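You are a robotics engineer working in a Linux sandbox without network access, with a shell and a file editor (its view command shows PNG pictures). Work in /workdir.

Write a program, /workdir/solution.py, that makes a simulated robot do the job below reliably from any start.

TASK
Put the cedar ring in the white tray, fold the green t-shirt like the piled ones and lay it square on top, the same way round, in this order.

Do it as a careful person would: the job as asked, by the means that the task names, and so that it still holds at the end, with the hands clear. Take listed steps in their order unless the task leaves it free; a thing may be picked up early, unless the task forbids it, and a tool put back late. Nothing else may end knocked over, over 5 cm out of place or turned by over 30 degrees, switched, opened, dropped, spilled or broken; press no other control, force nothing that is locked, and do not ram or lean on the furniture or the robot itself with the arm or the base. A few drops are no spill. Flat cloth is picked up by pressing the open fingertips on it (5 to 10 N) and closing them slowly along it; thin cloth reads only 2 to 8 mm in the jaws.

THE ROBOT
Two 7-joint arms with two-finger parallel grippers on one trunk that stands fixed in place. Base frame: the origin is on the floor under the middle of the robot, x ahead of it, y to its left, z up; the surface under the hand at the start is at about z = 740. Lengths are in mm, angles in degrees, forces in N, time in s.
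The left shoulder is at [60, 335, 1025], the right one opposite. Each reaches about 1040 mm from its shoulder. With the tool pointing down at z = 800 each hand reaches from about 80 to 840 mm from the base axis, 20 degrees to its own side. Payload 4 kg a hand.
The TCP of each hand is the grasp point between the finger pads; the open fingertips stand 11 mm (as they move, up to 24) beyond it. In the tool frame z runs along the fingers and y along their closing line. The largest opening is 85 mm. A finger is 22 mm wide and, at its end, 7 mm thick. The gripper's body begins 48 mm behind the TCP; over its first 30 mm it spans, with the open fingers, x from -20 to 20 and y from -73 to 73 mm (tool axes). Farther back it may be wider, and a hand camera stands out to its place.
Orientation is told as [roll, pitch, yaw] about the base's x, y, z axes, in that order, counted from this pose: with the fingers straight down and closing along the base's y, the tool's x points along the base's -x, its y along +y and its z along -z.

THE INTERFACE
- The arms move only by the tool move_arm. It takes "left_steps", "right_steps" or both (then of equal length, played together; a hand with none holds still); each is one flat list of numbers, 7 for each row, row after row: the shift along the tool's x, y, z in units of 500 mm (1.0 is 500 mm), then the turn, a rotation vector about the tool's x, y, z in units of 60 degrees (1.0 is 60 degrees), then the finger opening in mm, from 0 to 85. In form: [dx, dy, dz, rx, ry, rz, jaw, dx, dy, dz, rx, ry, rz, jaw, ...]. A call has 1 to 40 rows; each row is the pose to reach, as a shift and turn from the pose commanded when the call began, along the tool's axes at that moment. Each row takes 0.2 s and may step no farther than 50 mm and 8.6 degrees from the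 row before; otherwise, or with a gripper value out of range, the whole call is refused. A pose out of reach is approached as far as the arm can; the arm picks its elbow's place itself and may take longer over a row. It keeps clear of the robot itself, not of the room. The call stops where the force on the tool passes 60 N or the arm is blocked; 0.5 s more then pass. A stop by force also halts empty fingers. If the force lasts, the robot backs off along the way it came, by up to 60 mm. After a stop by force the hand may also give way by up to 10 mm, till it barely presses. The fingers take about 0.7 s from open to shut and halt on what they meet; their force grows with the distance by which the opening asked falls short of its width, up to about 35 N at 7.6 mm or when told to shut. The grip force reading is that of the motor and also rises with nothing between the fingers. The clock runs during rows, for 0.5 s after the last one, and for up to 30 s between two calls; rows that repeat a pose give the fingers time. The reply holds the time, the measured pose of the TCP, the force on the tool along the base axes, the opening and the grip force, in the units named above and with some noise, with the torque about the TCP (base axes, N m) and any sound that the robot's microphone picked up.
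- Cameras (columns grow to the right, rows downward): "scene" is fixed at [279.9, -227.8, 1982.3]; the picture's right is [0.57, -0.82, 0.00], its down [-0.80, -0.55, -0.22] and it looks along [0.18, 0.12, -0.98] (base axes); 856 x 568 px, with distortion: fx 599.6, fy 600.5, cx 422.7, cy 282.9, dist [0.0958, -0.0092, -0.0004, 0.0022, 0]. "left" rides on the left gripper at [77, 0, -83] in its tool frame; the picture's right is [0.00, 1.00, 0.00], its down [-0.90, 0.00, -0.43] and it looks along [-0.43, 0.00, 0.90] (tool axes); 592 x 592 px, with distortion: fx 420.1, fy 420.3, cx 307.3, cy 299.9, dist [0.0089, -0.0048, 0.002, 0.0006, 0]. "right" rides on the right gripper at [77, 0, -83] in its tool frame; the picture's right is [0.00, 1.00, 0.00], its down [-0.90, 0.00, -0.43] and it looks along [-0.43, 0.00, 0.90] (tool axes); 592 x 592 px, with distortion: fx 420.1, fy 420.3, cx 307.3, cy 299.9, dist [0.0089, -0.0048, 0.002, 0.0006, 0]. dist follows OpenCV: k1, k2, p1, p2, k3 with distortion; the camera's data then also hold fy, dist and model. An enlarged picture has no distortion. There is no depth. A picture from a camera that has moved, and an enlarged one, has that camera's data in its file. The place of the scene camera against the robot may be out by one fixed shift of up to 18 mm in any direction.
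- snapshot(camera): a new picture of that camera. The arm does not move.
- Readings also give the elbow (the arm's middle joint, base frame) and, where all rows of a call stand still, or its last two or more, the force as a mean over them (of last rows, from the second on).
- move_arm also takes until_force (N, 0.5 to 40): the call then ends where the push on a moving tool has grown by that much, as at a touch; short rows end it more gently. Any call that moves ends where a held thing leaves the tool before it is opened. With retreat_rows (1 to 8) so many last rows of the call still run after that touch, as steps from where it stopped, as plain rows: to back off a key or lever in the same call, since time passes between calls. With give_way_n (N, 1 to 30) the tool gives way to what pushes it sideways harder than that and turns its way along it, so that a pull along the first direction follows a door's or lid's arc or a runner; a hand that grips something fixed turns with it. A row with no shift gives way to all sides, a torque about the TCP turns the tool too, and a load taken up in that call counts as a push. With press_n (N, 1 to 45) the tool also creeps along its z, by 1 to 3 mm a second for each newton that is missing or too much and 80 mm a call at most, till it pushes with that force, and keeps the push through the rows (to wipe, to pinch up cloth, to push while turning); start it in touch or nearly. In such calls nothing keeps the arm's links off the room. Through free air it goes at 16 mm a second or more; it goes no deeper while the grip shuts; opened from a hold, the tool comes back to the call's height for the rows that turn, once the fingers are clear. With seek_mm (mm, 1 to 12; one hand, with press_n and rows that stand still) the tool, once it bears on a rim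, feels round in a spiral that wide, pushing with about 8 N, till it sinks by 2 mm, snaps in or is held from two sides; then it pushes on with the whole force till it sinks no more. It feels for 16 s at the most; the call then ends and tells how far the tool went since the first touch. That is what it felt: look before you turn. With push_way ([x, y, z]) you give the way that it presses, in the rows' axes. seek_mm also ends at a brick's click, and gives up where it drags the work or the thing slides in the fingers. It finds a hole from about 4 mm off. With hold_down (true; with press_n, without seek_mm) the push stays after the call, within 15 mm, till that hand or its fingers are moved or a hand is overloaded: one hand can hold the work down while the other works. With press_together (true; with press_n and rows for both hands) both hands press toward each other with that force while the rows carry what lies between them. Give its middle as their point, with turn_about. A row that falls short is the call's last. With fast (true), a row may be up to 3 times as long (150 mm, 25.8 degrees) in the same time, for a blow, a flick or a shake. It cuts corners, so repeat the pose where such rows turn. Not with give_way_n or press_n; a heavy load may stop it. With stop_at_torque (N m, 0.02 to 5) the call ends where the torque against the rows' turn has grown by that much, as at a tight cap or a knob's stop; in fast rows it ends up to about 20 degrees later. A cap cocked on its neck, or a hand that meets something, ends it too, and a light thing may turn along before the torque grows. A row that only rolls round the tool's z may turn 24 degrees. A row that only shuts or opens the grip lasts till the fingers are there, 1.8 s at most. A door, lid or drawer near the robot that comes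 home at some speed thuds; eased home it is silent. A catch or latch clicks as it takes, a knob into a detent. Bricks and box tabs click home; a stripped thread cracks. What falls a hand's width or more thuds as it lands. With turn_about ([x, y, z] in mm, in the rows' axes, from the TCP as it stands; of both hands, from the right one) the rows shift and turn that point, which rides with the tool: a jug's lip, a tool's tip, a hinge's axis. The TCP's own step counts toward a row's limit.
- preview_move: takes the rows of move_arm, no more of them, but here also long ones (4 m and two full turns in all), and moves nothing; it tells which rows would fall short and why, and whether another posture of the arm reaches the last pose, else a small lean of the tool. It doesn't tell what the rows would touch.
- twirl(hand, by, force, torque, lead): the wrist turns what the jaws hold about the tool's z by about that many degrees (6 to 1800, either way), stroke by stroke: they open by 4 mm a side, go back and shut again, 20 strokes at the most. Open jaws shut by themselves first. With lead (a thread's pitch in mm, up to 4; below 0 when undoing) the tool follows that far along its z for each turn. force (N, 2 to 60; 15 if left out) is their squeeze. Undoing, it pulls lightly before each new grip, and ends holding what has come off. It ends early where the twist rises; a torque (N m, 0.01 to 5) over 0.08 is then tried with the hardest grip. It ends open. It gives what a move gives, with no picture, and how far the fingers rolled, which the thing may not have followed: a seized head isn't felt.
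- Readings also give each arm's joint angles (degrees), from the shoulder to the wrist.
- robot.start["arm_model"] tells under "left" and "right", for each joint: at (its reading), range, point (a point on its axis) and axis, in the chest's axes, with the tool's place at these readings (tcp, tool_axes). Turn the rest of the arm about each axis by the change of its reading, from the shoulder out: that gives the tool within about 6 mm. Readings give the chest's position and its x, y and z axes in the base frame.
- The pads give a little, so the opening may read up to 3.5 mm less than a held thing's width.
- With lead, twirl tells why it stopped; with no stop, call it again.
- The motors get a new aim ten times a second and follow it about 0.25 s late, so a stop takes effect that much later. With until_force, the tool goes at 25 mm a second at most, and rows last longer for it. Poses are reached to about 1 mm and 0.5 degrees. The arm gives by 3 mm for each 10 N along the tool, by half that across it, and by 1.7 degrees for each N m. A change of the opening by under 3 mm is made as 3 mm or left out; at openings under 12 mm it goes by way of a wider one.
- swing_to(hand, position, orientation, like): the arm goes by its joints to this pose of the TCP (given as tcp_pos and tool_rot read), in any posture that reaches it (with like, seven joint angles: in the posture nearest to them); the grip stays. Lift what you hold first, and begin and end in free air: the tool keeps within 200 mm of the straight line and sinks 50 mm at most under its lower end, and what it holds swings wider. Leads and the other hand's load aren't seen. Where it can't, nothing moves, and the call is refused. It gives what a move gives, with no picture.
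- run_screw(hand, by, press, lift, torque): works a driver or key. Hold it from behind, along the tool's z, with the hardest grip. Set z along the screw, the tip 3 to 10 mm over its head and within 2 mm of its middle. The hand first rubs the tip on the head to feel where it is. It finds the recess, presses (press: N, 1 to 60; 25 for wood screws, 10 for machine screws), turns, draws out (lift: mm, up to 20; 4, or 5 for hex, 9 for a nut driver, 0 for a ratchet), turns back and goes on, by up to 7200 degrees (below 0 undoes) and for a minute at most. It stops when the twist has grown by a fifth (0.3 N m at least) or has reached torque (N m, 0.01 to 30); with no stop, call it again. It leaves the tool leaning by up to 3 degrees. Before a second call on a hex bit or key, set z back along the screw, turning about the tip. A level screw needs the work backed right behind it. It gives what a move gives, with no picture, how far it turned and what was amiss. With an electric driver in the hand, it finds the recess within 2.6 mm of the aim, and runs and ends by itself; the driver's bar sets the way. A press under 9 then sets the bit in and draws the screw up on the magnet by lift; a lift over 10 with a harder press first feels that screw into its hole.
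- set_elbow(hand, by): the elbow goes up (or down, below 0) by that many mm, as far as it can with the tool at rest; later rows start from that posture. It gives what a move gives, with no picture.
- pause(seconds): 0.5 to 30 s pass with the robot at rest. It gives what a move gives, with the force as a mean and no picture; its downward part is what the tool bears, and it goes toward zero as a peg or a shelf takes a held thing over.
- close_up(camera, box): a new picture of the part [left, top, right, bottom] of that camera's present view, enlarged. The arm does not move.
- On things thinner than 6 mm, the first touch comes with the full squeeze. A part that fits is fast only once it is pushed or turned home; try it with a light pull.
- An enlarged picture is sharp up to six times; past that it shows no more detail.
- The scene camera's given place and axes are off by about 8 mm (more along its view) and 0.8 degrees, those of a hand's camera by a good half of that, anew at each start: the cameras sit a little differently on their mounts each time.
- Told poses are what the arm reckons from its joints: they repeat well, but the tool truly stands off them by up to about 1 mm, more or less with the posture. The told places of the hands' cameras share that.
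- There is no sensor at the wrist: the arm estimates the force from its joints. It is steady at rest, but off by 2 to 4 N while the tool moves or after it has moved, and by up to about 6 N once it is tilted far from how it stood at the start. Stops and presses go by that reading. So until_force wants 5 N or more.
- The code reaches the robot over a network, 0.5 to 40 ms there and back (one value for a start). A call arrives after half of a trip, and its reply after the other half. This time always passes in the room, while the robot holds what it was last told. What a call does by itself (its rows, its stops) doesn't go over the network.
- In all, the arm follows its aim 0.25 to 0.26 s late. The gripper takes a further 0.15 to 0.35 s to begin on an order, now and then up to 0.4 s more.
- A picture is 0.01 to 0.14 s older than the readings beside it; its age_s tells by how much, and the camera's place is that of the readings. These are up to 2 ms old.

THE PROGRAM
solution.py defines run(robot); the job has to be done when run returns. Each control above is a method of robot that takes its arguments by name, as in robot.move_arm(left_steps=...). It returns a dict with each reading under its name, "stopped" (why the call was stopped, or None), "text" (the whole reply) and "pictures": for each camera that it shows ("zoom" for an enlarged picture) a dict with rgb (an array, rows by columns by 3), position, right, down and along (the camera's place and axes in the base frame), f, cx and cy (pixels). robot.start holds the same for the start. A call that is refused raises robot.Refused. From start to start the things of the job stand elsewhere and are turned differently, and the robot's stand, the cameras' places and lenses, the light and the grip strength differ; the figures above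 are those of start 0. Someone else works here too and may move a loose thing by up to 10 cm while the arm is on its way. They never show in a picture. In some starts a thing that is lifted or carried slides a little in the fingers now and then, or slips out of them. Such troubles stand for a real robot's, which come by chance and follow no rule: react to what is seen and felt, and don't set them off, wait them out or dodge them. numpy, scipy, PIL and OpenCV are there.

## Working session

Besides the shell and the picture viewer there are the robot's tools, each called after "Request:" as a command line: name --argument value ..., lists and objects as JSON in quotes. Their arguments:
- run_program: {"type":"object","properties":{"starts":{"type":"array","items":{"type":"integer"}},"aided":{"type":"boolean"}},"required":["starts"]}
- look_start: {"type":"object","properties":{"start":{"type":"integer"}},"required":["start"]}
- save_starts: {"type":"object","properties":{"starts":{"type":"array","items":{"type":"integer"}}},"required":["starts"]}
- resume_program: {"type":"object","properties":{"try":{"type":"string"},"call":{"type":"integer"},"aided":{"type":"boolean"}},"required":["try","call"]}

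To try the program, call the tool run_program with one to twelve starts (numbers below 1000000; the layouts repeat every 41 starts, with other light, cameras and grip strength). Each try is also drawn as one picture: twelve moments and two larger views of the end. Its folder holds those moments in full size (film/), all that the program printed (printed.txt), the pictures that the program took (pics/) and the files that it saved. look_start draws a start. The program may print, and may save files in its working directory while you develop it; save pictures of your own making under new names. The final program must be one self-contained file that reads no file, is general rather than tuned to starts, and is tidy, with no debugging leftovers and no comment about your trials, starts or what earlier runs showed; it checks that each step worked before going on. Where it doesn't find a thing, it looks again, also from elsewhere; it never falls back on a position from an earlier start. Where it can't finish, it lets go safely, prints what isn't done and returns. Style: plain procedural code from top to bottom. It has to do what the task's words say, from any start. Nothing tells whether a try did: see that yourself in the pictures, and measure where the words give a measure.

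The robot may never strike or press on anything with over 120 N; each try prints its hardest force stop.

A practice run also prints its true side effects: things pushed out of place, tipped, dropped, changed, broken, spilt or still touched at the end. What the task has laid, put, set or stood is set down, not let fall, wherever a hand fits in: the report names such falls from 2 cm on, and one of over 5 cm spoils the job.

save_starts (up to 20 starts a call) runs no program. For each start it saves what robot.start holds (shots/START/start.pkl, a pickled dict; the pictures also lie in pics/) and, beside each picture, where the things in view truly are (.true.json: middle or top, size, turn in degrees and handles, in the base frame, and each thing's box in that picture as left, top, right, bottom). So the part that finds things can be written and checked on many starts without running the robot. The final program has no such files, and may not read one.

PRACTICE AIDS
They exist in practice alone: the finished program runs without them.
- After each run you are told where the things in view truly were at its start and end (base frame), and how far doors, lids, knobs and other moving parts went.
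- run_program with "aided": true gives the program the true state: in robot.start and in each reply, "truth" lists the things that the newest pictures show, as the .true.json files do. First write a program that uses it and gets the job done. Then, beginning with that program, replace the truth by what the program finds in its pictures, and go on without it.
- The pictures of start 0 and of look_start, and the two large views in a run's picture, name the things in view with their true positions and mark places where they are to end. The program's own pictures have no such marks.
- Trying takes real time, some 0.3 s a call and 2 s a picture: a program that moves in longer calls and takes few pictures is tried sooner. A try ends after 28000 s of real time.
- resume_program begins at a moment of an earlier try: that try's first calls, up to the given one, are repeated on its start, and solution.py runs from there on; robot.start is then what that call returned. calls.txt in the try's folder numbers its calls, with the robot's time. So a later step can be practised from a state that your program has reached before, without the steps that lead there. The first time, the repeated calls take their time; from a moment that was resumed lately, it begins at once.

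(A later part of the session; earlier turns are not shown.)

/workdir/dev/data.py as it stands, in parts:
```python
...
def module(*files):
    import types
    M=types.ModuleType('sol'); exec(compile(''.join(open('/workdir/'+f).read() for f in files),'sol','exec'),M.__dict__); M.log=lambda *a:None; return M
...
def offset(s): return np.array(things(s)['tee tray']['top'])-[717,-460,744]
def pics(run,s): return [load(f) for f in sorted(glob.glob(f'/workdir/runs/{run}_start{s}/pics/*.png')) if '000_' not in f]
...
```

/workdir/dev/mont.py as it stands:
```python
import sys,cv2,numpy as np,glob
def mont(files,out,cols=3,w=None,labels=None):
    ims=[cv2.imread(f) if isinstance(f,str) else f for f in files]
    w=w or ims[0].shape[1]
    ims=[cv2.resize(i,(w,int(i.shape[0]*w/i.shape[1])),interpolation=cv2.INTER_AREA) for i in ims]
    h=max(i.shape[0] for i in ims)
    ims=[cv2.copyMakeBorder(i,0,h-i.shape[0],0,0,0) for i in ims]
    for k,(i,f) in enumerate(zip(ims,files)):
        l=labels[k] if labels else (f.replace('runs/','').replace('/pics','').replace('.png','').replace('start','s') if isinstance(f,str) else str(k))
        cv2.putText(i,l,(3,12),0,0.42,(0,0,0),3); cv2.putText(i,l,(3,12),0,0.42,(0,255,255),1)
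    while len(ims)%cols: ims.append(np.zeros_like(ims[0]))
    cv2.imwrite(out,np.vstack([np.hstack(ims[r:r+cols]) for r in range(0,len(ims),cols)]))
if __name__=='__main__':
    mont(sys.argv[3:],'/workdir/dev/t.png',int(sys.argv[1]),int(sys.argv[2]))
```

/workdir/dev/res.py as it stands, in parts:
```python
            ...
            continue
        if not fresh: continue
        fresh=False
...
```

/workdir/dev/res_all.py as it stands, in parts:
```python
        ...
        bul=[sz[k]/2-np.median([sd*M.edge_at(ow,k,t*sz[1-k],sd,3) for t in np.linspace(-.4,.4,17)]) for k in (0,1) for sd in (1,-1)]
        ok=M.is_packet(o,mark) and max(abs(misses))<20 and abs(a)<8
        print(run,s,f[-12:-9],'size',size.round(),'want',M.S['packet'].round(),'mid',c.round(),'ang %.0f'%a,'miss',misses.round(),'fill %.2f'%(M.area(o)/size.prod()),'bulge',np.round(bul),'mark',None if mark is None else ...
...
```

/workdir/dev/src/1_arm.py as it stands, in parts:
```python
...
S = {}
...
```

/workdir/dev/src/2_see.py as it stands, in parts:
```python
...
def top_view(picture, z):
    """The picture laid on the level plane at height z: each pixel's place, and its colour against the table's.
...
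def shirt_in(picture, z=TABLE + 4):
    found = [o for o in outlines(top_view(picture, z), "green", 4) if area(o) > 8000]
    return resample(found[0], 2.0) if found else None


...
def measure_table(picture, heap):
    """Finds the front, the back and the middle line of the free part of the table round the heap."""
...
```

Request:
run_program --starts '[300,301,302,303,304,305,306,307,308,309,310,311]'

```text
start 300: the program ran to its end; ended at 284 s after 112 calls; force stops 0; side effects: none; picture: runs/036_start300/film.png
truly, at the start (base frame, mm): cedar ring middle [485.0, 455.0, 790.0], turned -81.0 degrees; tee tray top [717.0, -460.0, 744.0], turned -90.0 degrees; green t-shirt middle [568.0, 4.0, 772.0], its own corners (two of the hem, then the upper outer ends) [[489.0, -1.0, 741.0], [561.0, 8.0, 741.0], [617.0, -94.0, 741.0], [513.0, 81.0, 741.0]], the middle of its top edge [652.0, -18.0, 745.0], 20% lying open; folded orange t-shirt middle [486.0, 460.0, 771.0], turned -89.0 degrees
truly, at the end (base frame, mm): cedar ring middle [698.0, -458.0, 752.0], turned -76.0 degrees; tee tray top [717.0, -460.0, 744.0], turned -90.0 degrees; green t-shirt middle [470.0, 462.0, 796.0], its own corners (two of the hem, then the upper outer ends) [[535.0, 471.0, 788.0], [541.0, 445.0, 791.0], [487.0, 503.0, 803.0], [478.0, 479.0, 789.0]], the middle of its top edge [591.0, 457.0, 783.0], 26% lying open; cedar block middle [445.0, -485.0, 779.0], turned -73.0 degrees; brush middle [520.0, -485.0, 784.0], turned -88.0 degrees; folded grey shorts middle [486.0, -482.0, 763.0], turned -89.0 degrees; folded black shorts middle [473.0, -492.0, 747.0], turned -91.0 degrees
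Setback: stopped in row 3 (left hand): the held thing left the tool; the commanded pose is now the measured one

start 301: the program ran to its end; ended at 319 s after 129 calls; force stops 0; side effects: none; picture: runs/036_start301/film.png
truly, at the start (base frame, mm): cedar ring middle [535.0, 455.0, 790.0], turned -81.0 degrees; tee tray top [767.0, -460.0, 744.0], turned -90.0 degrees; green t-shirt middle [612.0, -14.0, 772.0], its own corners (two of the hem, then the upper outer ends) [[691.0, -10.0, 741.0], [619.0, -19.0, 741.0], [563.0, 84.0, 741.0], [667.0, -91.0, 741.0]], the middle of its top edge [528.0, 8.0, 745.0], 20% lying open; cedar block middle [495.0, -485.0, 779.0], turned -73.0 degrees
truly, at the end (base frame, mm): cedar ring middle [741.0, -463.0, 752.0], turned -91.0 degrees; tee tray top [767.0, -460.0, 744.0], turned -90.0 degrees; green t-shirt middle [528.0, 458.0, 793.0], its own corners (two of the hem, then the upper outer ends) [[601.0, 489.0, 785.0], [600.0, 443.0, 790.0], [543.0, 464.0, 804.0], [580.0, 465.0, 803.0]], the middle of its top edge [645.0, 456.0, 783.0], 27% lying open; cedar block middle [495.0, -485.0, 779.0], turned -73.0 degrees; folded grey shorts middle [536.0, -482.0, 763.0], turned -89.0 degrees; brush middle [570.0, -485.0, 784.0], turned -88.0 degrees; folded black shorts middle [523.0, -492.0, 747.0], turned -91.0 degrees
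Setback: the ring is not in the fingers

start 302: the program ran to its end; ended at 335 s after 128 calls; force stops 0; side effects: cedar ring was let fall 5 cm into its place; picture: runs/036_start302/film.png
truly, at the start (base frame, mm): cedar ring middle [435.0, 455.0, 790.0], turned -81.0 degrees; tee tray top [667.0, -460.0, 744.0], turned -90.0 degrees; green t-shirt middle [518.0, 4.0, 772.0], its own corners (two of the hem, then the upper outer ends) [[439.0, 0.0, 741.0], [511.0, 9.0, 741.0], [567.0, -94.0, 741.0], [463.0, 81.0, 741.0]], the middle of its top edge [602.0, -18.0, 745.0], 20% lying open; brush middle [470.0, -485.0, 784.0], turned -88.0 degrees; cedar block middle [395.0, -485.0, 779.0], turned -73.0 degrees; folded grey shorts middle [436.0, -482.0, 763.0], turned -89.0 degrees; folded orange t-shirt middle [436.0, 460.0, 771.0], turned -89.0 degrees; folded red t-shirt middle [435.0, 452.0, 750.0], turned -91.0 degrees; folded black shorts middle [423.0, -492.0, 747.0], turned -91.0 degrees
truly, at the end (base frame, mm): cedar ring middle [600.0, -416.0, 752.0], turned -75.0 degrees; tee tray top [667.0, -460.0, 744.0], turned -90.0 degrees; green t-shirt middle [426.0, 462.0, 793.0], its own corners (two of the hem, then the upper outer ends) [[509.0, 480.0, 795.0], [520.0, 434.0, 788.0], [405.0, 466.0, 795.0], [492.0, 489.0, 798.0]], the middle of its top edge [545.0, 450.0, 783.0], 28% lying open; cedar block middle [395.0, -485.0, 779.0], turned -73.0 degrees; brush middle [470.0, -485.0, 784.0], turned -88.0 degrees; folded grey shorts middle [436.0, -482.0, 763.0], turned -89.0 degrees; folded black shorts middle [423.0, -492.0, 747.0], turned -91.0 degrees; white tray middle [667.0, -460.0, 765.0], turned -90.0 degrees
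Setback: stopped in row 16 (right hand): the held thing left the tool; the commanded pose is now the measured one

start 303: the program ran to its end; ended at 325 s after 124 calls; force stops 0; side effects: none; picture: runs/036_start303/film.png
truly, at the start (base frame, mm): cedar ring middle [385.0, 555.0, 790.0], turned -81.0 degrees; tee tray top [617.0, -360.0, 744.0], turned -90.0 degrees; green t-shirt middle [462.0, 86.0, 772.0], its own corners (two of the hem, then the upper outer ends) [[541.0, 90.0, 741.0], [469.0, 81.0, 741.0], [413.0, 184.0, 741.0], [517.0, 9.0, 741.0]], the middle of its top edge [378.0, 108.0, 745.0], 20% lying open; folded orange t-shirt middle [386.0, 560.0, 771.0], turned -89.0 degrees; blue shorts middle [621.0, 530.0, 775.0], its own corners (two of the hem, then the upper outer ends) [[572.0, 546.0, 745.0], [614.0, 430.0, 745.0], [655.0, 478.0, 745.0], [652.0, 523.0, 745.0]], the middle of its top edge [715.0, 559.0, 749.0], 26% lying open; folded red t-shirt middle [385.0, 552.0, 750.0], turned -91.0 degrees; tub middle [617.0, 530.0, 777.0], turned -90.0 degrees; brush middle [420.0, -385.0, 784.0], turned -88.0 degrees; folded grey shorts middle [386.0, -382.0, 763.0], turned -89.0 degrees; cedar block middle [345.0, -385.0, 779.0], turned -73.0 degrees; box leaflet middle [829.0, 345.0, 873.0], turned -90.0 degrees
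truly, at the end (base frame, mm): cedar ring middle [597.0, -352.0, 752.0], turned -75.0 degrees; tee tray top [617.0, -360.0, 744.0], turned -90.0 degrees; green t-shirt middle [370.0, 565.0, 793.0], its own corners (two of the hem, then the upper outer ends) [[456.0, 594.0, 791.0], [460.0, 540.0, 791.0], [383.0, 597.0, 802.0], [395.0, 594.0, 789.0]], the middle of its top edge [484.0, 553.0, 798.0], 27% lying open; brush middle [420.0, -385.0, 784.0], turned -88.0 degrees; cedar block middle [345.0, -385.0, 779.0], turned -73.0 degrees; folded grey shorts middle [386.0, -382.0, 763.0], turned -89.0 degrees; folded black shorts middle [373.0, -392.0, 747.0], turned -91.0 degrees; white tray middle [617.0, -360.0, 765.0], turned -90.0 degrees

start 304: the program ran to its end; ended at 335 s after 125 calls; force stops 0; side effects: none; picture: runs/036_start304/film.png
truly, at the start (base frame, mm): cedar ring middle [385.0, 605.0, 790.0], turned -81.0 degrees; tee tray top [617.0, -310.0, 744.0], turned -90.0 degrees; green t-shirt middle [462.0, 136.0, 772.0], its own corners (two of the hem, then the upper outer ends) [[541.0, 140.0, 741.0], [469.0, 131.0, 741.0], [413.0, 234.0, 741.0], [517.0, 59.0, 741.0]], the middle of its top edge [378.0, 158.0, 745.0], 20% lying open; brush middle [420.0, -335.0, 784.0], turned -88.0 degrees; folded grey shorts middle [386.0, -332.0, 763.0], turned -89.0 degrees; cedar block middle [345.0, -335.0, 779.0], turned -73.0 degrees; folded orange t-shirt middle [386.0, 610.0, 771.0], turned -89.0 degrees; folded black shorts middle [373.0, -342.0, 747.0], turned -91.0 degrees; folded red t-shirt middle [385.0, 602.0, 750.0], turned -91.0 degrees; blue shorts middle [621.0, 580.0, 775.0], its own corners (two of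 the hem, then the upper outer ends) [[572.0, 596.0, 745.0], [614.0, 480.0, 745.0], [655.0, 528.0, 745.0], [652.0, 573.0, 745.0]], the middle of its top edge [715.0, 609.0, 749.0], 26% lying open; white tray middle [617.0, -310.0, 765.0], turned -90.0 degrees
truly, at the end (base frame, mm): cedar ring middle [594.0, -305.0, 752.0], turned -76.0 degrees; tee tray top [617.0, -310.0, 744.0], turned -90.0 degrees; green t-shirt middle [367.0, 614.0, 793.0], its own corners (two of the hem, then the upper outer ends) [[456.0, 633.0, 791.0], [455.0, 589.0, 791.0], [377.0, 652.0, 795.0], [386.0, 610.0, 787.0]], the middle of its top edge [483.0, 609.0, 783.0], 27% lying open; brush middle [420.0, -335.0, 784.0], turned -88.0 degrees; cedar block middle [345.0, -335.0, 779.0], turned -73.0 degrees; folded grey shorts middle [386.0, -332.0, 763.0], turned -89.0 degrees; folded black shorts middle [373.0, -342.0, 747.0], turned -91.0 degrees; white tray middle [617.0, -310.0, 765.0], turned -90.0 degrees

start 305: the program ran to its end; ended at 319 s after 120 calls; force stops 0; side effects: none; picture: runs/036_start305/film.png
truly, at the start (base frame, mm): cedar ring middle [485.0, 555.0, 790.0], turned -81.0 degrees; tee tray top [717.0, -360.0, 744.0], turned -90.0 degrees; green t-shirt middle [562.0, 86.0, 772.0], its own corners (two of the hem, then the upper outer ends) [[641.0, 90.0, 741.0], [569.0, 81.0, 741.0], [513.0, 184.0, 741.0], [617.0, 9.0, 741.0]], the middle of its top edge [478.0, 108.0, 745.0], 20% lying open; folded orange t-shirt middle [486.0, 560.0, 771.0], turned -89.0 degrees; folded red t-shirt middle [485.0, 552.0, 750.0], turned -91.0 degrees; blue shorts middle [721.0, 530.0, 775.0], its own corners (two of the hem, then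 the upper outer ends) [[672.0, 546.0, 745.0], [714.0, 430.0, 745.0], [755.0, 479.0, 745.0], [752.0, 523.0, 745.0]], the middle of its top edge [815.0, 559.0, 749.0], 26% lying open; tub middle [717.0, 530.0, 777.0], turned -90.0 degrees; cedar block middle [445.0, -385.0, 779.0], turned -73.0 degrees; brush middle [520.0, -385.0, 784.0], turned -88.0 degrees; folded grey shorts middle [486.0, -382.0, 763.0], turned -89.0 degrees; folded black shorts middle [473.0, -392.0, 747.0], turned -91.0 degrees
truly, at the end (base frame, mm): cedar ring middle [693.0, -357.0, 752.0], turned -76.0 degrees; tee tray top [717.0, -360.0, 744.0], turned -90.0 degrees; green t-shirt middle [469.0, 558.0, 793.0], its own corners (two of the hem, then the upper outer ends) [[546.0, 581.0, 785.0], [544.0, 529.0, 788.0], [480.0, 600.0, 795.0], [489.0, 504.0, 791.0]], the middle of its top edge [585.0, 555.0, 783.0], 26% lying open; cedar block middle [445.0, -385.0, 779.0], turned -73.0 degrees; brush middle [520.0, -385.0, 784.0], turned -88.0 degrees; folded grey shorts middle [486.0, -382.0, 763.0], turned -89.0 degrees; folded black shorts middle [473.0, -392.0, 747.0], turned -91.0 degrees

start 306: the program ran to its end; ended at 49 s after 22 calls; force stops 0; side effects: none; picture: runs/036_start306/film.png
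truly, at the start (base frame, mm): cedar ring middle [435.0, 405.0, 790.0], turned -81.0 degrees; tee tray top [667.0, -510.0, 744.0], turned -90.0 degrees; green t-shirt middle [512.0, -64.0, 772.0], its own corners (two of the hem, then the upper outer ends) [[591.0, -60.0, 741.0], [519.0, -69.0, 741.0], [463.0, 34.0, 741.0], [567.0, -141.0, 741.0]], the middle of its top edge [428.0, -42.0, 745.0], 20% lying open; brush middle [470.0, -535.0, 784.0], turned -88.0 degrees; folded orange t-shirt middle [436.0, 410.0, 771.0], turned -89.0 degrees; folded grey shorts middle [436.0, -532.0, 763.0], turned -89.0 degrees; cedar block middle [395.0, -535.0, 779.0], turned -73.0 degrees; folded red t-shirt middle [435.0, 402.0, 750.0], turned -91.0 degrees; folded black shorts middle [423.0, -542.0, 747.0], turned -91.0 degrees
truly, at the end (base frame, mm): cedar ring middle [435.0, 405.0, 790.0], turned -81.0 degrees; tee tray top [667.0, -510.0, 744.0], turned -90.0 degrees; green t-shirt middle [512.0, -64.0, 772.0], its own corners (two of the hem, then the upper outer ends) [[591.0, -60.0, 741.0], [519.0, -69.0, 741.0], [463.0, 34.0, 741.0], [567.0, -141.0, 741.0]], the middle of its top edge [428.0, -42.0, 745.0], 20% lying open; cedar block middle [395.0, -535.0, 779.0], turned -73.0 degrees; brush middle [470.0, -535.0, 784.0], turned -88.0 degrees; folded grey shorts middle [436.0, -532.0, 763.0], turned -89.0 degrees; folded black shorts middle [423.0, -542.0, 747.0], turned -91.0 degrees; white tray middle [667.0, -510.0, 765.0], turned -90.0 degrees
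Not done: putting the ring in the tray, folding the shirt and laying it on the pile (the tray is not in sight)

start 307: the program ran to its end; ended at 318 s after 121 calls; force stops 0; side effects: none; picture: runs/036_start307/film.png
truly, at the start (base frame, mm): cedar ring middle [435.0, 605.0, 790.0], turned -81.0 degrees; tee tray top [667.0, -310.0, 744.0], turned -90.0 degrees; green t-shirt middle [512.0, 136.0, 772.0], its own corners (two of the hem, then the upper outer ends) [[591.0, 140.0, 741.0], [519.0, 131.0, 741.0], [463.0, 234.0, 741.0], [567.0, 59.0, 741.0]], the middle of its top edge [428.0, 158.0, 745.0], 20% lying open; brush middle [470.0, -335.0, 784.0], turned -88.0 degrees; cedar block middle [395.0, -335.0, 779.0], turned -73.0 degrees; folded grey shorts middle [436.0, -332.0, 763.0], turned -89.0 degrees; folded black shorts middle [423.0, -342.0, 747.0], turned -91.0 degrees; folded orange t-shirt middle [436.0, 610.0, 771.0], turned -89.0 degrees; white tray middle [667.0, -310.0, 765.0], turned -90.0 degrees
truly, at the end (base frame, mm): cedar ring middle [639.0, -309.0, 752.0], turned -77.0 degrees; tee tray top [667.0, -310.0, 744.0], turned -90.0 degrees; green t-shirt middle [428.0, 613.0, 793.0], its own corners (two of the hem, then the upper outer ends) [[527.0, 641.0, 786.0], [524.0, 602.0, 790.0], [436.0, 659.0, 801.0], [465.0, 569.0, 792.0]], the middle of its top edge [538.0, 599.0, 784.0], 24% lying open; cedar block middle [395.0, -335.0, 779.0], turned -73.0 degrees; brush middle [470.0, -335.0, 784.0], turned -88.0 degrees; folded grey shorts middle [436.0, -332.0, 763.0], turned -89.0 degrees; folded black shorts middle [423.0, -342.0, 747.0], turned -91.0 degrees; white tray middle [667.0,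 -310.0, 765.0], turned -90.0 degrees

start 308: the program ran to its end; ended at 308 s after 121 calls; force stops 0; side effects: none; picture: runs/036_start308/film.png
truly, at the start (base frame, mm): cedar ring middle [535.0, 605.0, 790.0], turned -81.0 degrees; tee tray top [767.0, -310.0, 744.0], turned -90.0 degrees; green t-shirt middle [612.0, 136.0, 772.0], its own corners (two of the hem, then the upper outer ends) [[691.0, 140.0, 741.0], [619.0, 131.0, 741.0], [563.0, 234.0, 741.0], [667.0, 59.0, 741.0]], the middle of its top edge [528.0, 158.0, 745.0], 20% lying open; cedar block middle [495.0, -335.0, 779.0], turned -73.0 degrees; folded grey shorts middle [536.0, -332.0, 763.0], turned -89.0 degrees; brush middle [570.0, -335.0, 784.0], turned -88.0 degrees; folded black shorts middle [523.0, -342.0, 747.0], turned -91.0 degrees; folded orange t-shirt middle [536.0, 610.0, 771.0], turned -89.0 degrees; folded red t-shirt middle [535.0, 602.0, 750.0], turned -91.0 degrees
truly, at the end (base frame, mm): cedar ring middle [751.0, -319.0, 752.0], turned -77.0 degrees; tee tray top [767.0, -310.0, 744.0], turned -90.0 degrees; green t-shirt middle [522.0, 613.0, 794.0], its own corners (two of the hem, then the upper outer ends) [[596.0, 619.0, 789.0], [592.0, 586.0, 791.0], [543.0, 633.0, 806.0], [518.0, 626.0, 787.0]], the middle of its top edge [641.0, 599.0, 783.0], 26% lying open; cedar block middle [495.0, -335.0, 779.0], turned -73.0 degrees; brush middle [570.0, -335.0, 784.0], turned -88.0 degrees; folded grey shorts middle [536.0, -332.0, 763.0], turned -89.0 degrees; folded black shorts middle [523.0, -342.0, 747.0], turned -91.0 degrees

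start 309: the program ran to its end; ended at 303 s after 120 calls; force stops 0; side effects: none; picture: runs/036_start309/film.png
truly, at the start (base frame, mm): cedar ring middle [535.0, 505.0, 790.0], turned -81.0 degrees; tee tray top [767.0, -410.0, 744.0], turned -90.0 degrees; green t-shirt middle [612.0, 36.0, 772.0], its own corners (two of the hem, then the upper outer ends) [[691.0, 40.0, 741.0], [619.0, 31.0, 741.0], [563.0, 134.0, 741.0], [667.0, -41.0, 741.0]], the middle of its top edge [528.0, 58.0, 745.0], 20% lying open
truly, at the end (base frame, mm): cedar ring middle [749.0, -404.0, 752.0], turned -75.0 degrees; tee tray top [767.0, -410.0, 744.0], turned -90.0 degrees; green t-shirt middle [521.0, 513.0, 793.0], its own corners (two of the hem, then the upper outer ends) [[607.0, 534.0, 791.0], [605.0, 494.0, 791.0], [537.0, 553.0, 798.0], [557.0, 473.0, 793.0]], the middle of its top edge [634.0, 503.0, 783.0], 27% lying open; cedar block middle [495.0, -435.0, 779.0], turned -73.0 degrees; brush middle [570.0, -435.0, 784.0], turned -88.0 degrees; folded grey shorts middle [536.0, -432.0, 763.0], turned -89.0 degrees; folded black shorts middle [523.0, -442.0, 747.0], turned -91.0 degrees

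start 310: the program ran to its end; ended at 311 s after 121 calls; force stops 0; side effects: none; picture: runs/036_start310/film.png
truly, at the start (base frame, mm): cedar ring middle [535.0, 555.0, 790.0], turned -81.0 degrees; tee tray top [767.0, -360.0, 744.0], turned -90.0 degrees; green t-shirt middle [618.0, 104.0, 772.0], its own corners (two of the hem, then the upper outer ends) [[539.0, 99.0, 741.0], [611.0, 108.0, 741.0], [667.0, 6.0, 741.0], [563.0, 181.0, 741.0]], the middle of its top edge [702.0, 82.0, 745.0], 20% lying open; cedar block middle [495.0, -385.0, 779.0], turned -73.0 degrees; folded grey shorts middle [536.0, -382.0, 763.0], turned -89.0 degrees; brush middle [570.0, -385.0, 784.0], turned -88.0 degrees; folded black shorts middle [523.0, -392.0, 747.0], turned -91.0 degrees; folded orange t-shirt middle [536.0, 560.0, 771.0], turned -89.0 degrees; folded red t-shirt middle [535.0, 552.0, 750.0], turned -91.0 degrees
truly, at the end (base frame, mm): cedar ring middle [748.0, -353.0, 752.0], turned -75.0 degrees; tee tray top [767.0, -360.0, 744.0], turned -90.0 degrees; green t-shirt middle [520.0, 562.0, 793.0], its own corners (two of the hem, then the upper outer ends) [[591.0, 587.0, 788.0], [600.0, 541.0, 792.0], [518.0, 590.0, 802.0], [546.0, 553.0, 790.0]], the middle of its top edge [639.0, 563.0, 783.0], 27% lying open; cedar block middle [495.0, -385.0, 779.0], turned -73.0 degrees; brush middle [570.0, -385.0, 784.0], turned -88.0 degrees; folded grey shorts middle [536.0, -382.0, 763.0], turned -89.0 degrees; folded black shorts middle [523.0, -392.0, 747.0], turned -91.0 degrees

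start 311: the program ran to its end; ended at 330 s after 123 calls; force stops 0; side effects: none; picture: runs/036_start311/film.png
truly, at the start (base frame, mm): cedar ring middle [435.0, 505.0, 790.0], turned -81.0 degrees; tee tray top [667.0, -410.0, 744.0], turned -90.0 degrees; green t-shirt middle [518.0, 54.0, 772.0], its own corners (two of the hem, then the upper outer ends) [[439.0, 49.0, 741.0], [511.0, 58.0, 741.0], [567.0, -44.0, 741.0], [463.0, 131.0, 741.0]], the middle of its top edge [602.0, 32.0, 745.0], 20% lying open; folded orange t-shirt middle [436.0, 510.0, 771.0], turned -89.0 degrees; folded red t-shirt middle [435.0, 502.0, 750.0], turned -91.0 degrees; blue shorts middle [671.0, 479.0, 775.0], its own corners (two of the hem, then the upper outer ends) [[622.0, 496.0, 745.0], [664.0, 380.0, 745.0], [705.0, 428.0, 745.0], [702.0, 473.0, 745.0]], the middle of its top edge [765.0, 509.0, 749.0], 26% lying open; tub middle [667.0, 480.0, 777.0], turned -90.0 degrees; brush middle [470.0, -435.0, 784.0], turned -88.0 degrees
truly, at the end (base frame, mm): cedar ring middle [647.0, -410.0, 752.0], turned -80.0 degrees; tee tray top [667.0, -410.0, 744.0], turned -90.0 degrees; green t-shirt middle [426.0, 506.0, 793.0], its own corners (two of the hem, then the upper outer ends) [[518.0, 529.0, 788.0], [513.0, 497.0, 793.0], [434.0, 545.0, 795.0], [471.0, 457.0, 792.0]], the middle of its top edge [540.0, 499.0, 783.0], 26% lying open; cedar block middle [395.0, -435.0, 779.0], turned -73.0 degrees; brush middle [470.0, -435.0, 784.0], turned -88.0 degrees; folded grey shorts middle [436.0, -432.0, 763.0], turned -89.0 degrees; folded black shorts middle [423.0, -442.0, 747.0], turned -91.0 degrees; white tray middle [667.0,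 -410.0, 765.0], turned -90.0 degrees
```

```bash
cd /workdir/dev; sed 's/        if not fresh: continue/        if f!=F[-1] or pile is None: continue/' res.py | sed 's/M.is_packet(o,mark)/M.is_packet(o,mark,0)/' > fin.py; sed -i 's/M.is_packet(o,mark)/M.is_packet(o,mark,0)/' res.py res_all.py; python fin.py 036 - 300 4 | cut -c1-170; cp t.png t1.png; python mont.py 4 300 $(ls ../runs/036_start306/pics/*.png | grep -v 000_ | head -12); python -c "
import cv2,numpy as np
cv2.imwrite('t.png',np.vstack([cv2.imread('t1.png'),cv2.imread('t.png')[:600]]))"
```

```text
036 300 142 size [237. 178.] want [225. 186.] mid [1. 1.] ang 1 miss [ 8. -4.  5. -4.] fill 0.85 bulge [14.  2.  8.  3.] mark [-41.   3.] OK
036 301 162 size [229. 180.] want [221. 183.] mid [ 7. -1.] ang 2 miss [12. -4. -3.  2.] fill 0.90 bulge [11.  2.  2.  3.] mark [-38.   8.] OK
036 302 161 size [217. 191.] want [219. 182.] mid [ 2. -0.] ang -1 miss [ 1.  4. -2.  4.] fill 0.91 bulge [4. 1. 3. 4.] mark [-50.   1.] OK
036 303 157 size [218. 179.] want [221. 183.] mid [-6.  2.] ang -1 miss [-7.  2.  4. -4.] fill 0.92 bulge [6. 2. 3. 3.] mark [-46.   1.] OK
036 304 158 size [220. 177.] want [220. 182.] mid [-2.  3.] ang -1 miss [-3.  2.  3. -6.] fill 0.91 bulge [ 9. -0.  3.  3.] mark [-47.   1.] OK
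036 305 153 size [229. 175.] want [224. 185.] mid [-2. -4.] ang -2 miss [-0. -5.  5. -0.] fill 0.91 bulge [10.  2.  2.  2.] mark [-49.   5.] OK
036 307 154 size [214. 171.] want [217. 180.] mid [3. 4.] ang -0 miss [ 2. -1. -4. -8.] fill 0.90 bulge [8. 2. 3. 3.] mark [-51.  -7.] OK
036 308 155 size [230. 176.] want [227. 187.] mid [-1.  1.] ang -5 miss [ 3.  2.  6. -5.] fill 0.93 bulge [6. 1. 2. 2.] mark [-45.   4.] OK
036 309 154 size [229. 179.] want [224. 186.] mid [-2.  3.] ang -1 miss [ 0.  1.  5. -6.] fill 0.90 bulge [10.  2.  1.  4.] mark [-44.   3.] OK
036 310 153 size [231. 188.] want [228. 186.] mid [-1. -2.] ang -0 miss [ 0. -1.  3.  3.] fill 0.90 bulge [9. 2. 1. 3.] mark [-44.  11.] OK
036 311 156 size [220. 174.] want [220. 182.] mid [-0. -5.] ang -2 miss [-2. -7.  1.  2.] fill 0.91 bulge [9. 1. 1. 2.] mark [-51.   3.] OK
```

View /workdir/dev/t.png

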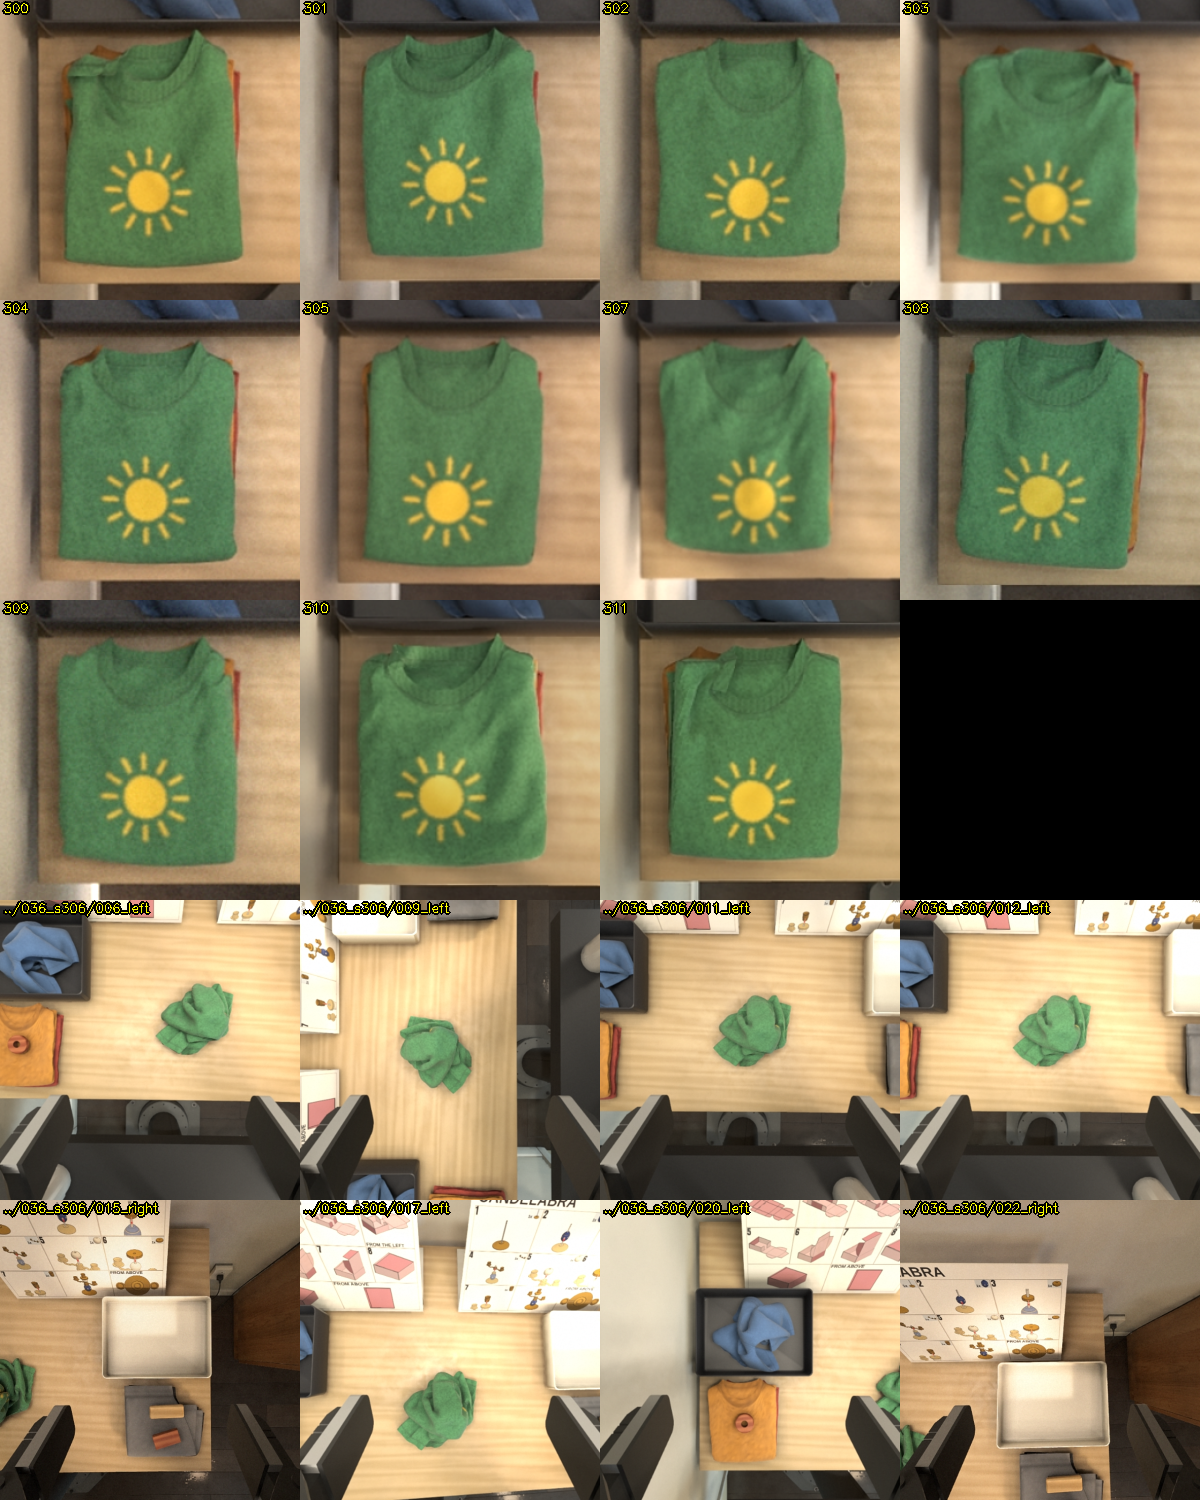

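```bash
cd /workdir/dev && python - <<'E'
from data import *
from mont import mont
M=module('dev/src/1_arm.py','dev/src/2_see.py')
P=pics('036',306); M.S.clear()
for p in P: p['camera']='left' if p['position'][1]>-200 else 'right'
M.top_view(P[0],744); print(M.S)
p=P[3]; M.measure_table(p,M.shirt_in(p)); print({k:M.S[k] for k in('front','back','middle')},offset(306%41))
v=M.top_view(p,740); print(p['rgb'][150:330:30,150], p['rgb'][150:400:30,420])
v2=M.top_view(P[4],770)
mont([np.dstack([a[::-1,::-1]*np.uint8(255)]*3) for a in (v['wood'],v['white'],v2['wood'],v2['white'])],'t.png',4,350)
E
ls ../runs | cut -c1-3 | sort | uniq -c | tr '\n' ' '; ls ../shots | wc -l
```

```text
{'left wood': array([5.319478  , 0.16439676, 0.31240845], dtype=float32)}
{'front': np.float64(492.63035058430717), 'back': np.float64(560.0045075125208), 'middle': np.float64(-60.09181969949923)} [-50. -50.   0.]
[[250 209 149]
 [255 228 168]
 [254 224 164]
 [254 218 157]
 [255 233 173]
 [255 234 174]] [[254 227 166]
 [254 236 172]
 [255 239 173]
 [253 239 174]
 [253 237 173]
 [253 225 163]
 [255 228 166]
 [255 227 169]
 [240 201 145]]
      1 002       1 004       4 005       3 006       1 007       8 008      12 009       1 010      12 011      12 012      12 013       1 014       1 015       1 016       1 017       1 018       1 019      12 020      12 021      12 022       1 023       1 024      12 025      12 026      12 027       1 028       1 029      12 030      12 031      12 032      12 033      12 034      12 035      12 036 40
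```

View /workdir/dev/t.png

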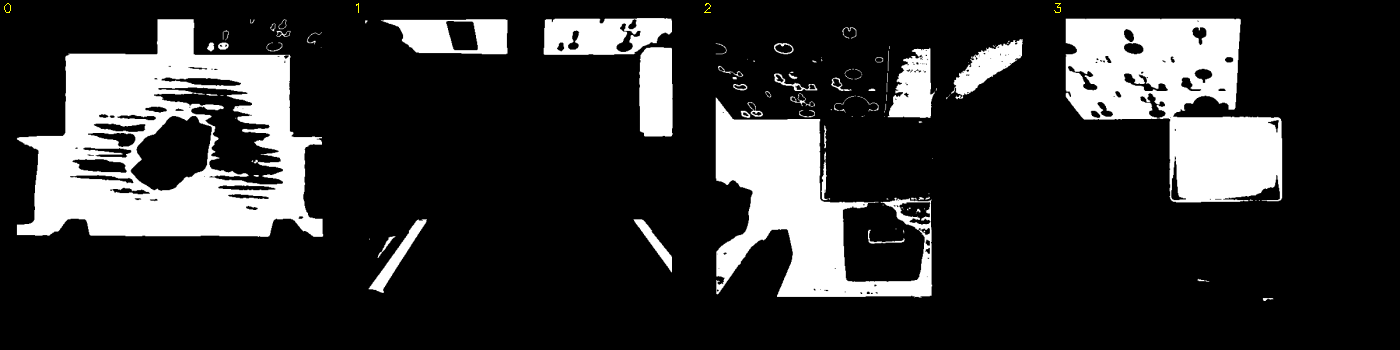

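Request:
save_starts --starts '[400,401,402,403,404,405,406,407,408,409,410,411,412,413,414,415,416,417,418,419]'

```text
shots/400: start.pkl, pics/000_scene.true.json, pics/000_right.true.json, pics/000_left.true.json
shots/401: start.pkl, pics/000_scene.true.json, pics/000_right.true.json, pics/000_left.true.json
shots/402: start.pkl, pics/000_scene.true.json, pics/000_right.true.json, pics/000_left.true.json
shots/403: start.pkl, pics/000_scene.true.json, pics/000_right.true.json, pics/000_left.true.json
shots/404: start.pkl, pics/000_scene.true.json, pics/000_right.true.json, pics/000_left.true.json
shots/405: start.pkl, pics/000_scene.true.json, pics/000_right.true.json, pics/000_left.true.json
shots/406: start.pkl, pics/000_scene.true.json, pics/000_right.true.json, pics/000_left.true.json
shots/407: start.pkl, pics/000_scene.true.json, pics/000_right.true.json, pics/000_left.true.json
shots/408: start.pkl, pics/000_scene.true.json, pics/000_right.true.json, pics/000_left.true.json
shots/409: start.pkl, pics/000_scene.true.json, pics/000_right.true.json, pics/000_left.true.json
shots/410: start.pkl, pics/000_scene.true.json, pics/000_right.true.json, pics/000_left.true.json
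shots/411: start.pkl, pics/000_scene.true.json, pics/000_right.true.json, pics/000_left.true.json
shots/412: start.pkl, pics/000_scene.true.json, pics/000_right.true.json, pics/000_left.true.json
shots/413: start.pkl, pics/000_scene.true.json, pics/000_right.true.json, pics/000_left.true.json
shots/414: start.pkl, pics/000_scene.true.json, pics/000_right.true.json, pics/000_left.true.json
shots/415: start.pkl, pics/000_scene.true.json, pics/000_right.true.json, pics/000_left.true.json
shots/416: start.pkl, pics/000_scene.true.json, pics/000_right.true.json, pics/000_left.true.json
shots/417: start.pkl, pics/000_scene.true.json, pics/000_right.true.json, pics/000_left.true.json
shots/418: start.pkl, pics/000_scene.true.json, pics/000_right.true.json, pics/000_left.true.json
shots/419: start.pkl, pics/000_scene.true.json, pics/000_right.true.json, pics/000_left.true.json
```

Request:
save_starts --starts '[420,421,422,423,424,425,426,427,428,429,430,431,432,433,434,435,436,437,438,439]'

```text
shots/420: start.pkl, pics/000_scene.true.json, pics/000_right.true.json, pics/000_left.true.json
shots/421: start.pkl, pics/000_scene.true.json, pics/000_right.true.json, pics/000_left.true.json
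shots/422: start.pkl, pics/000_scene.true.json, pics/000_right.true.json, pics/000_left.true.json
shots/423: start.pkl, pics/000_scene.true.json, pics/000_right.true.json, pics/000_left.true.json
shots/424: start.pkl, pics/000_scene.true.json, pics/000_right.true.json, pics/000_left.true.json
shots/425: start.pkl, pics/000_scene.true.json, pics/000_right.true.json, pics/000_left.true.json
shots/426: start.pkl, pics/000_scene.true.json, pics/000_right.true.json, pics/000_left.true.json
shots/427: start.pkl, pics/000_scene.true.json, pics/000_right.true.json, pics/000_left.true.json
shots/428: start.pkl, pics/000_scene.true.json, pics/000_right.true.json, pics/000_left.true.json
shots/429: start.pkl, pics/000_scene.true.json, pics/000_right.true.json, pics/000_left.true.json
shots/430: start.pkl, pics/000_scene.true.json, pics/000_right.true.json, pics/000_left.true.json
shots/431: start.pkl, pics/000_scene.true.json, pics/000_right.true.json, pics/000_left.true.json
shots/432: start.pkl, pics/000_scene.true.json, pics/000_right.true.json, pics/000_left.true.json
shots/433: start.pkl, pics/000_scene.true.json, pics/000_right.true.json, pics/000_left.true.json
shots/434: start.pkl, pics/000_scene.true.json, pics/000_right.true.json, pics/000_left.true.json
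shots/435: start.pkl, pics/000_scene.true.json, pics/000_right.true.json, pics/000_left.true.json
shots/436: start.pkl, pics/000_scene.true.json, pics/000_right.true.json, pics/000_left.true.json
shots/437: start.pkl, pics/000_scene.true.json, pics/000_right.true.json, pics/000_left.true.json
shots/438: start.pkl, pics/000_scene.true.json, pics/000_right.true.json, pics/000_left.true.json
shots/439: start.pkl, pics/000_scene.true.json, pics/000_right.true.json, pics/000_left.true.json
```

```bash
cd /workdir; ls dev dev/src
```

```text
dev:
a.py
all.py
build.sh
core.py
core_009.py
crop.py
cs.py
data.py
dbg.py
e1.py
e2.py
e3.py
e4.py
e5.py
e6.py
e7.py
fin.py
final.py
final_033.py
final_036.py
fl.py
flat.py
hm.py
j1.py
kin.py
last.py
lib.py
lib2.py
lint.py
m0.png
m1.png
m6.py
m7.py
m8.py
mkres.py
mock.py
mont.py
nc.py
ne.py
neck.py
necks.pkl
nk.py
ov.py
ov2.py
pin.py
pk.py
pp.py
pr.py
rc.py
rec.py
res.py
res_all.py
s1.py
seq.py
sh.py
sheet.py
sl.py
src
src_025
src_026
src_032
src_033
t.png
t1.png
t1.py
t2.png
t2.py
t3.png
t3.py
t4.py
t5.py
t6.py
t7.py
t8.py
t9.py
topview.py
tp.py
var.py
wd.py
which.py
xb.py

dev/src:
1_arm.py
2_see.py
3_ring.py
4_shirt.py
```

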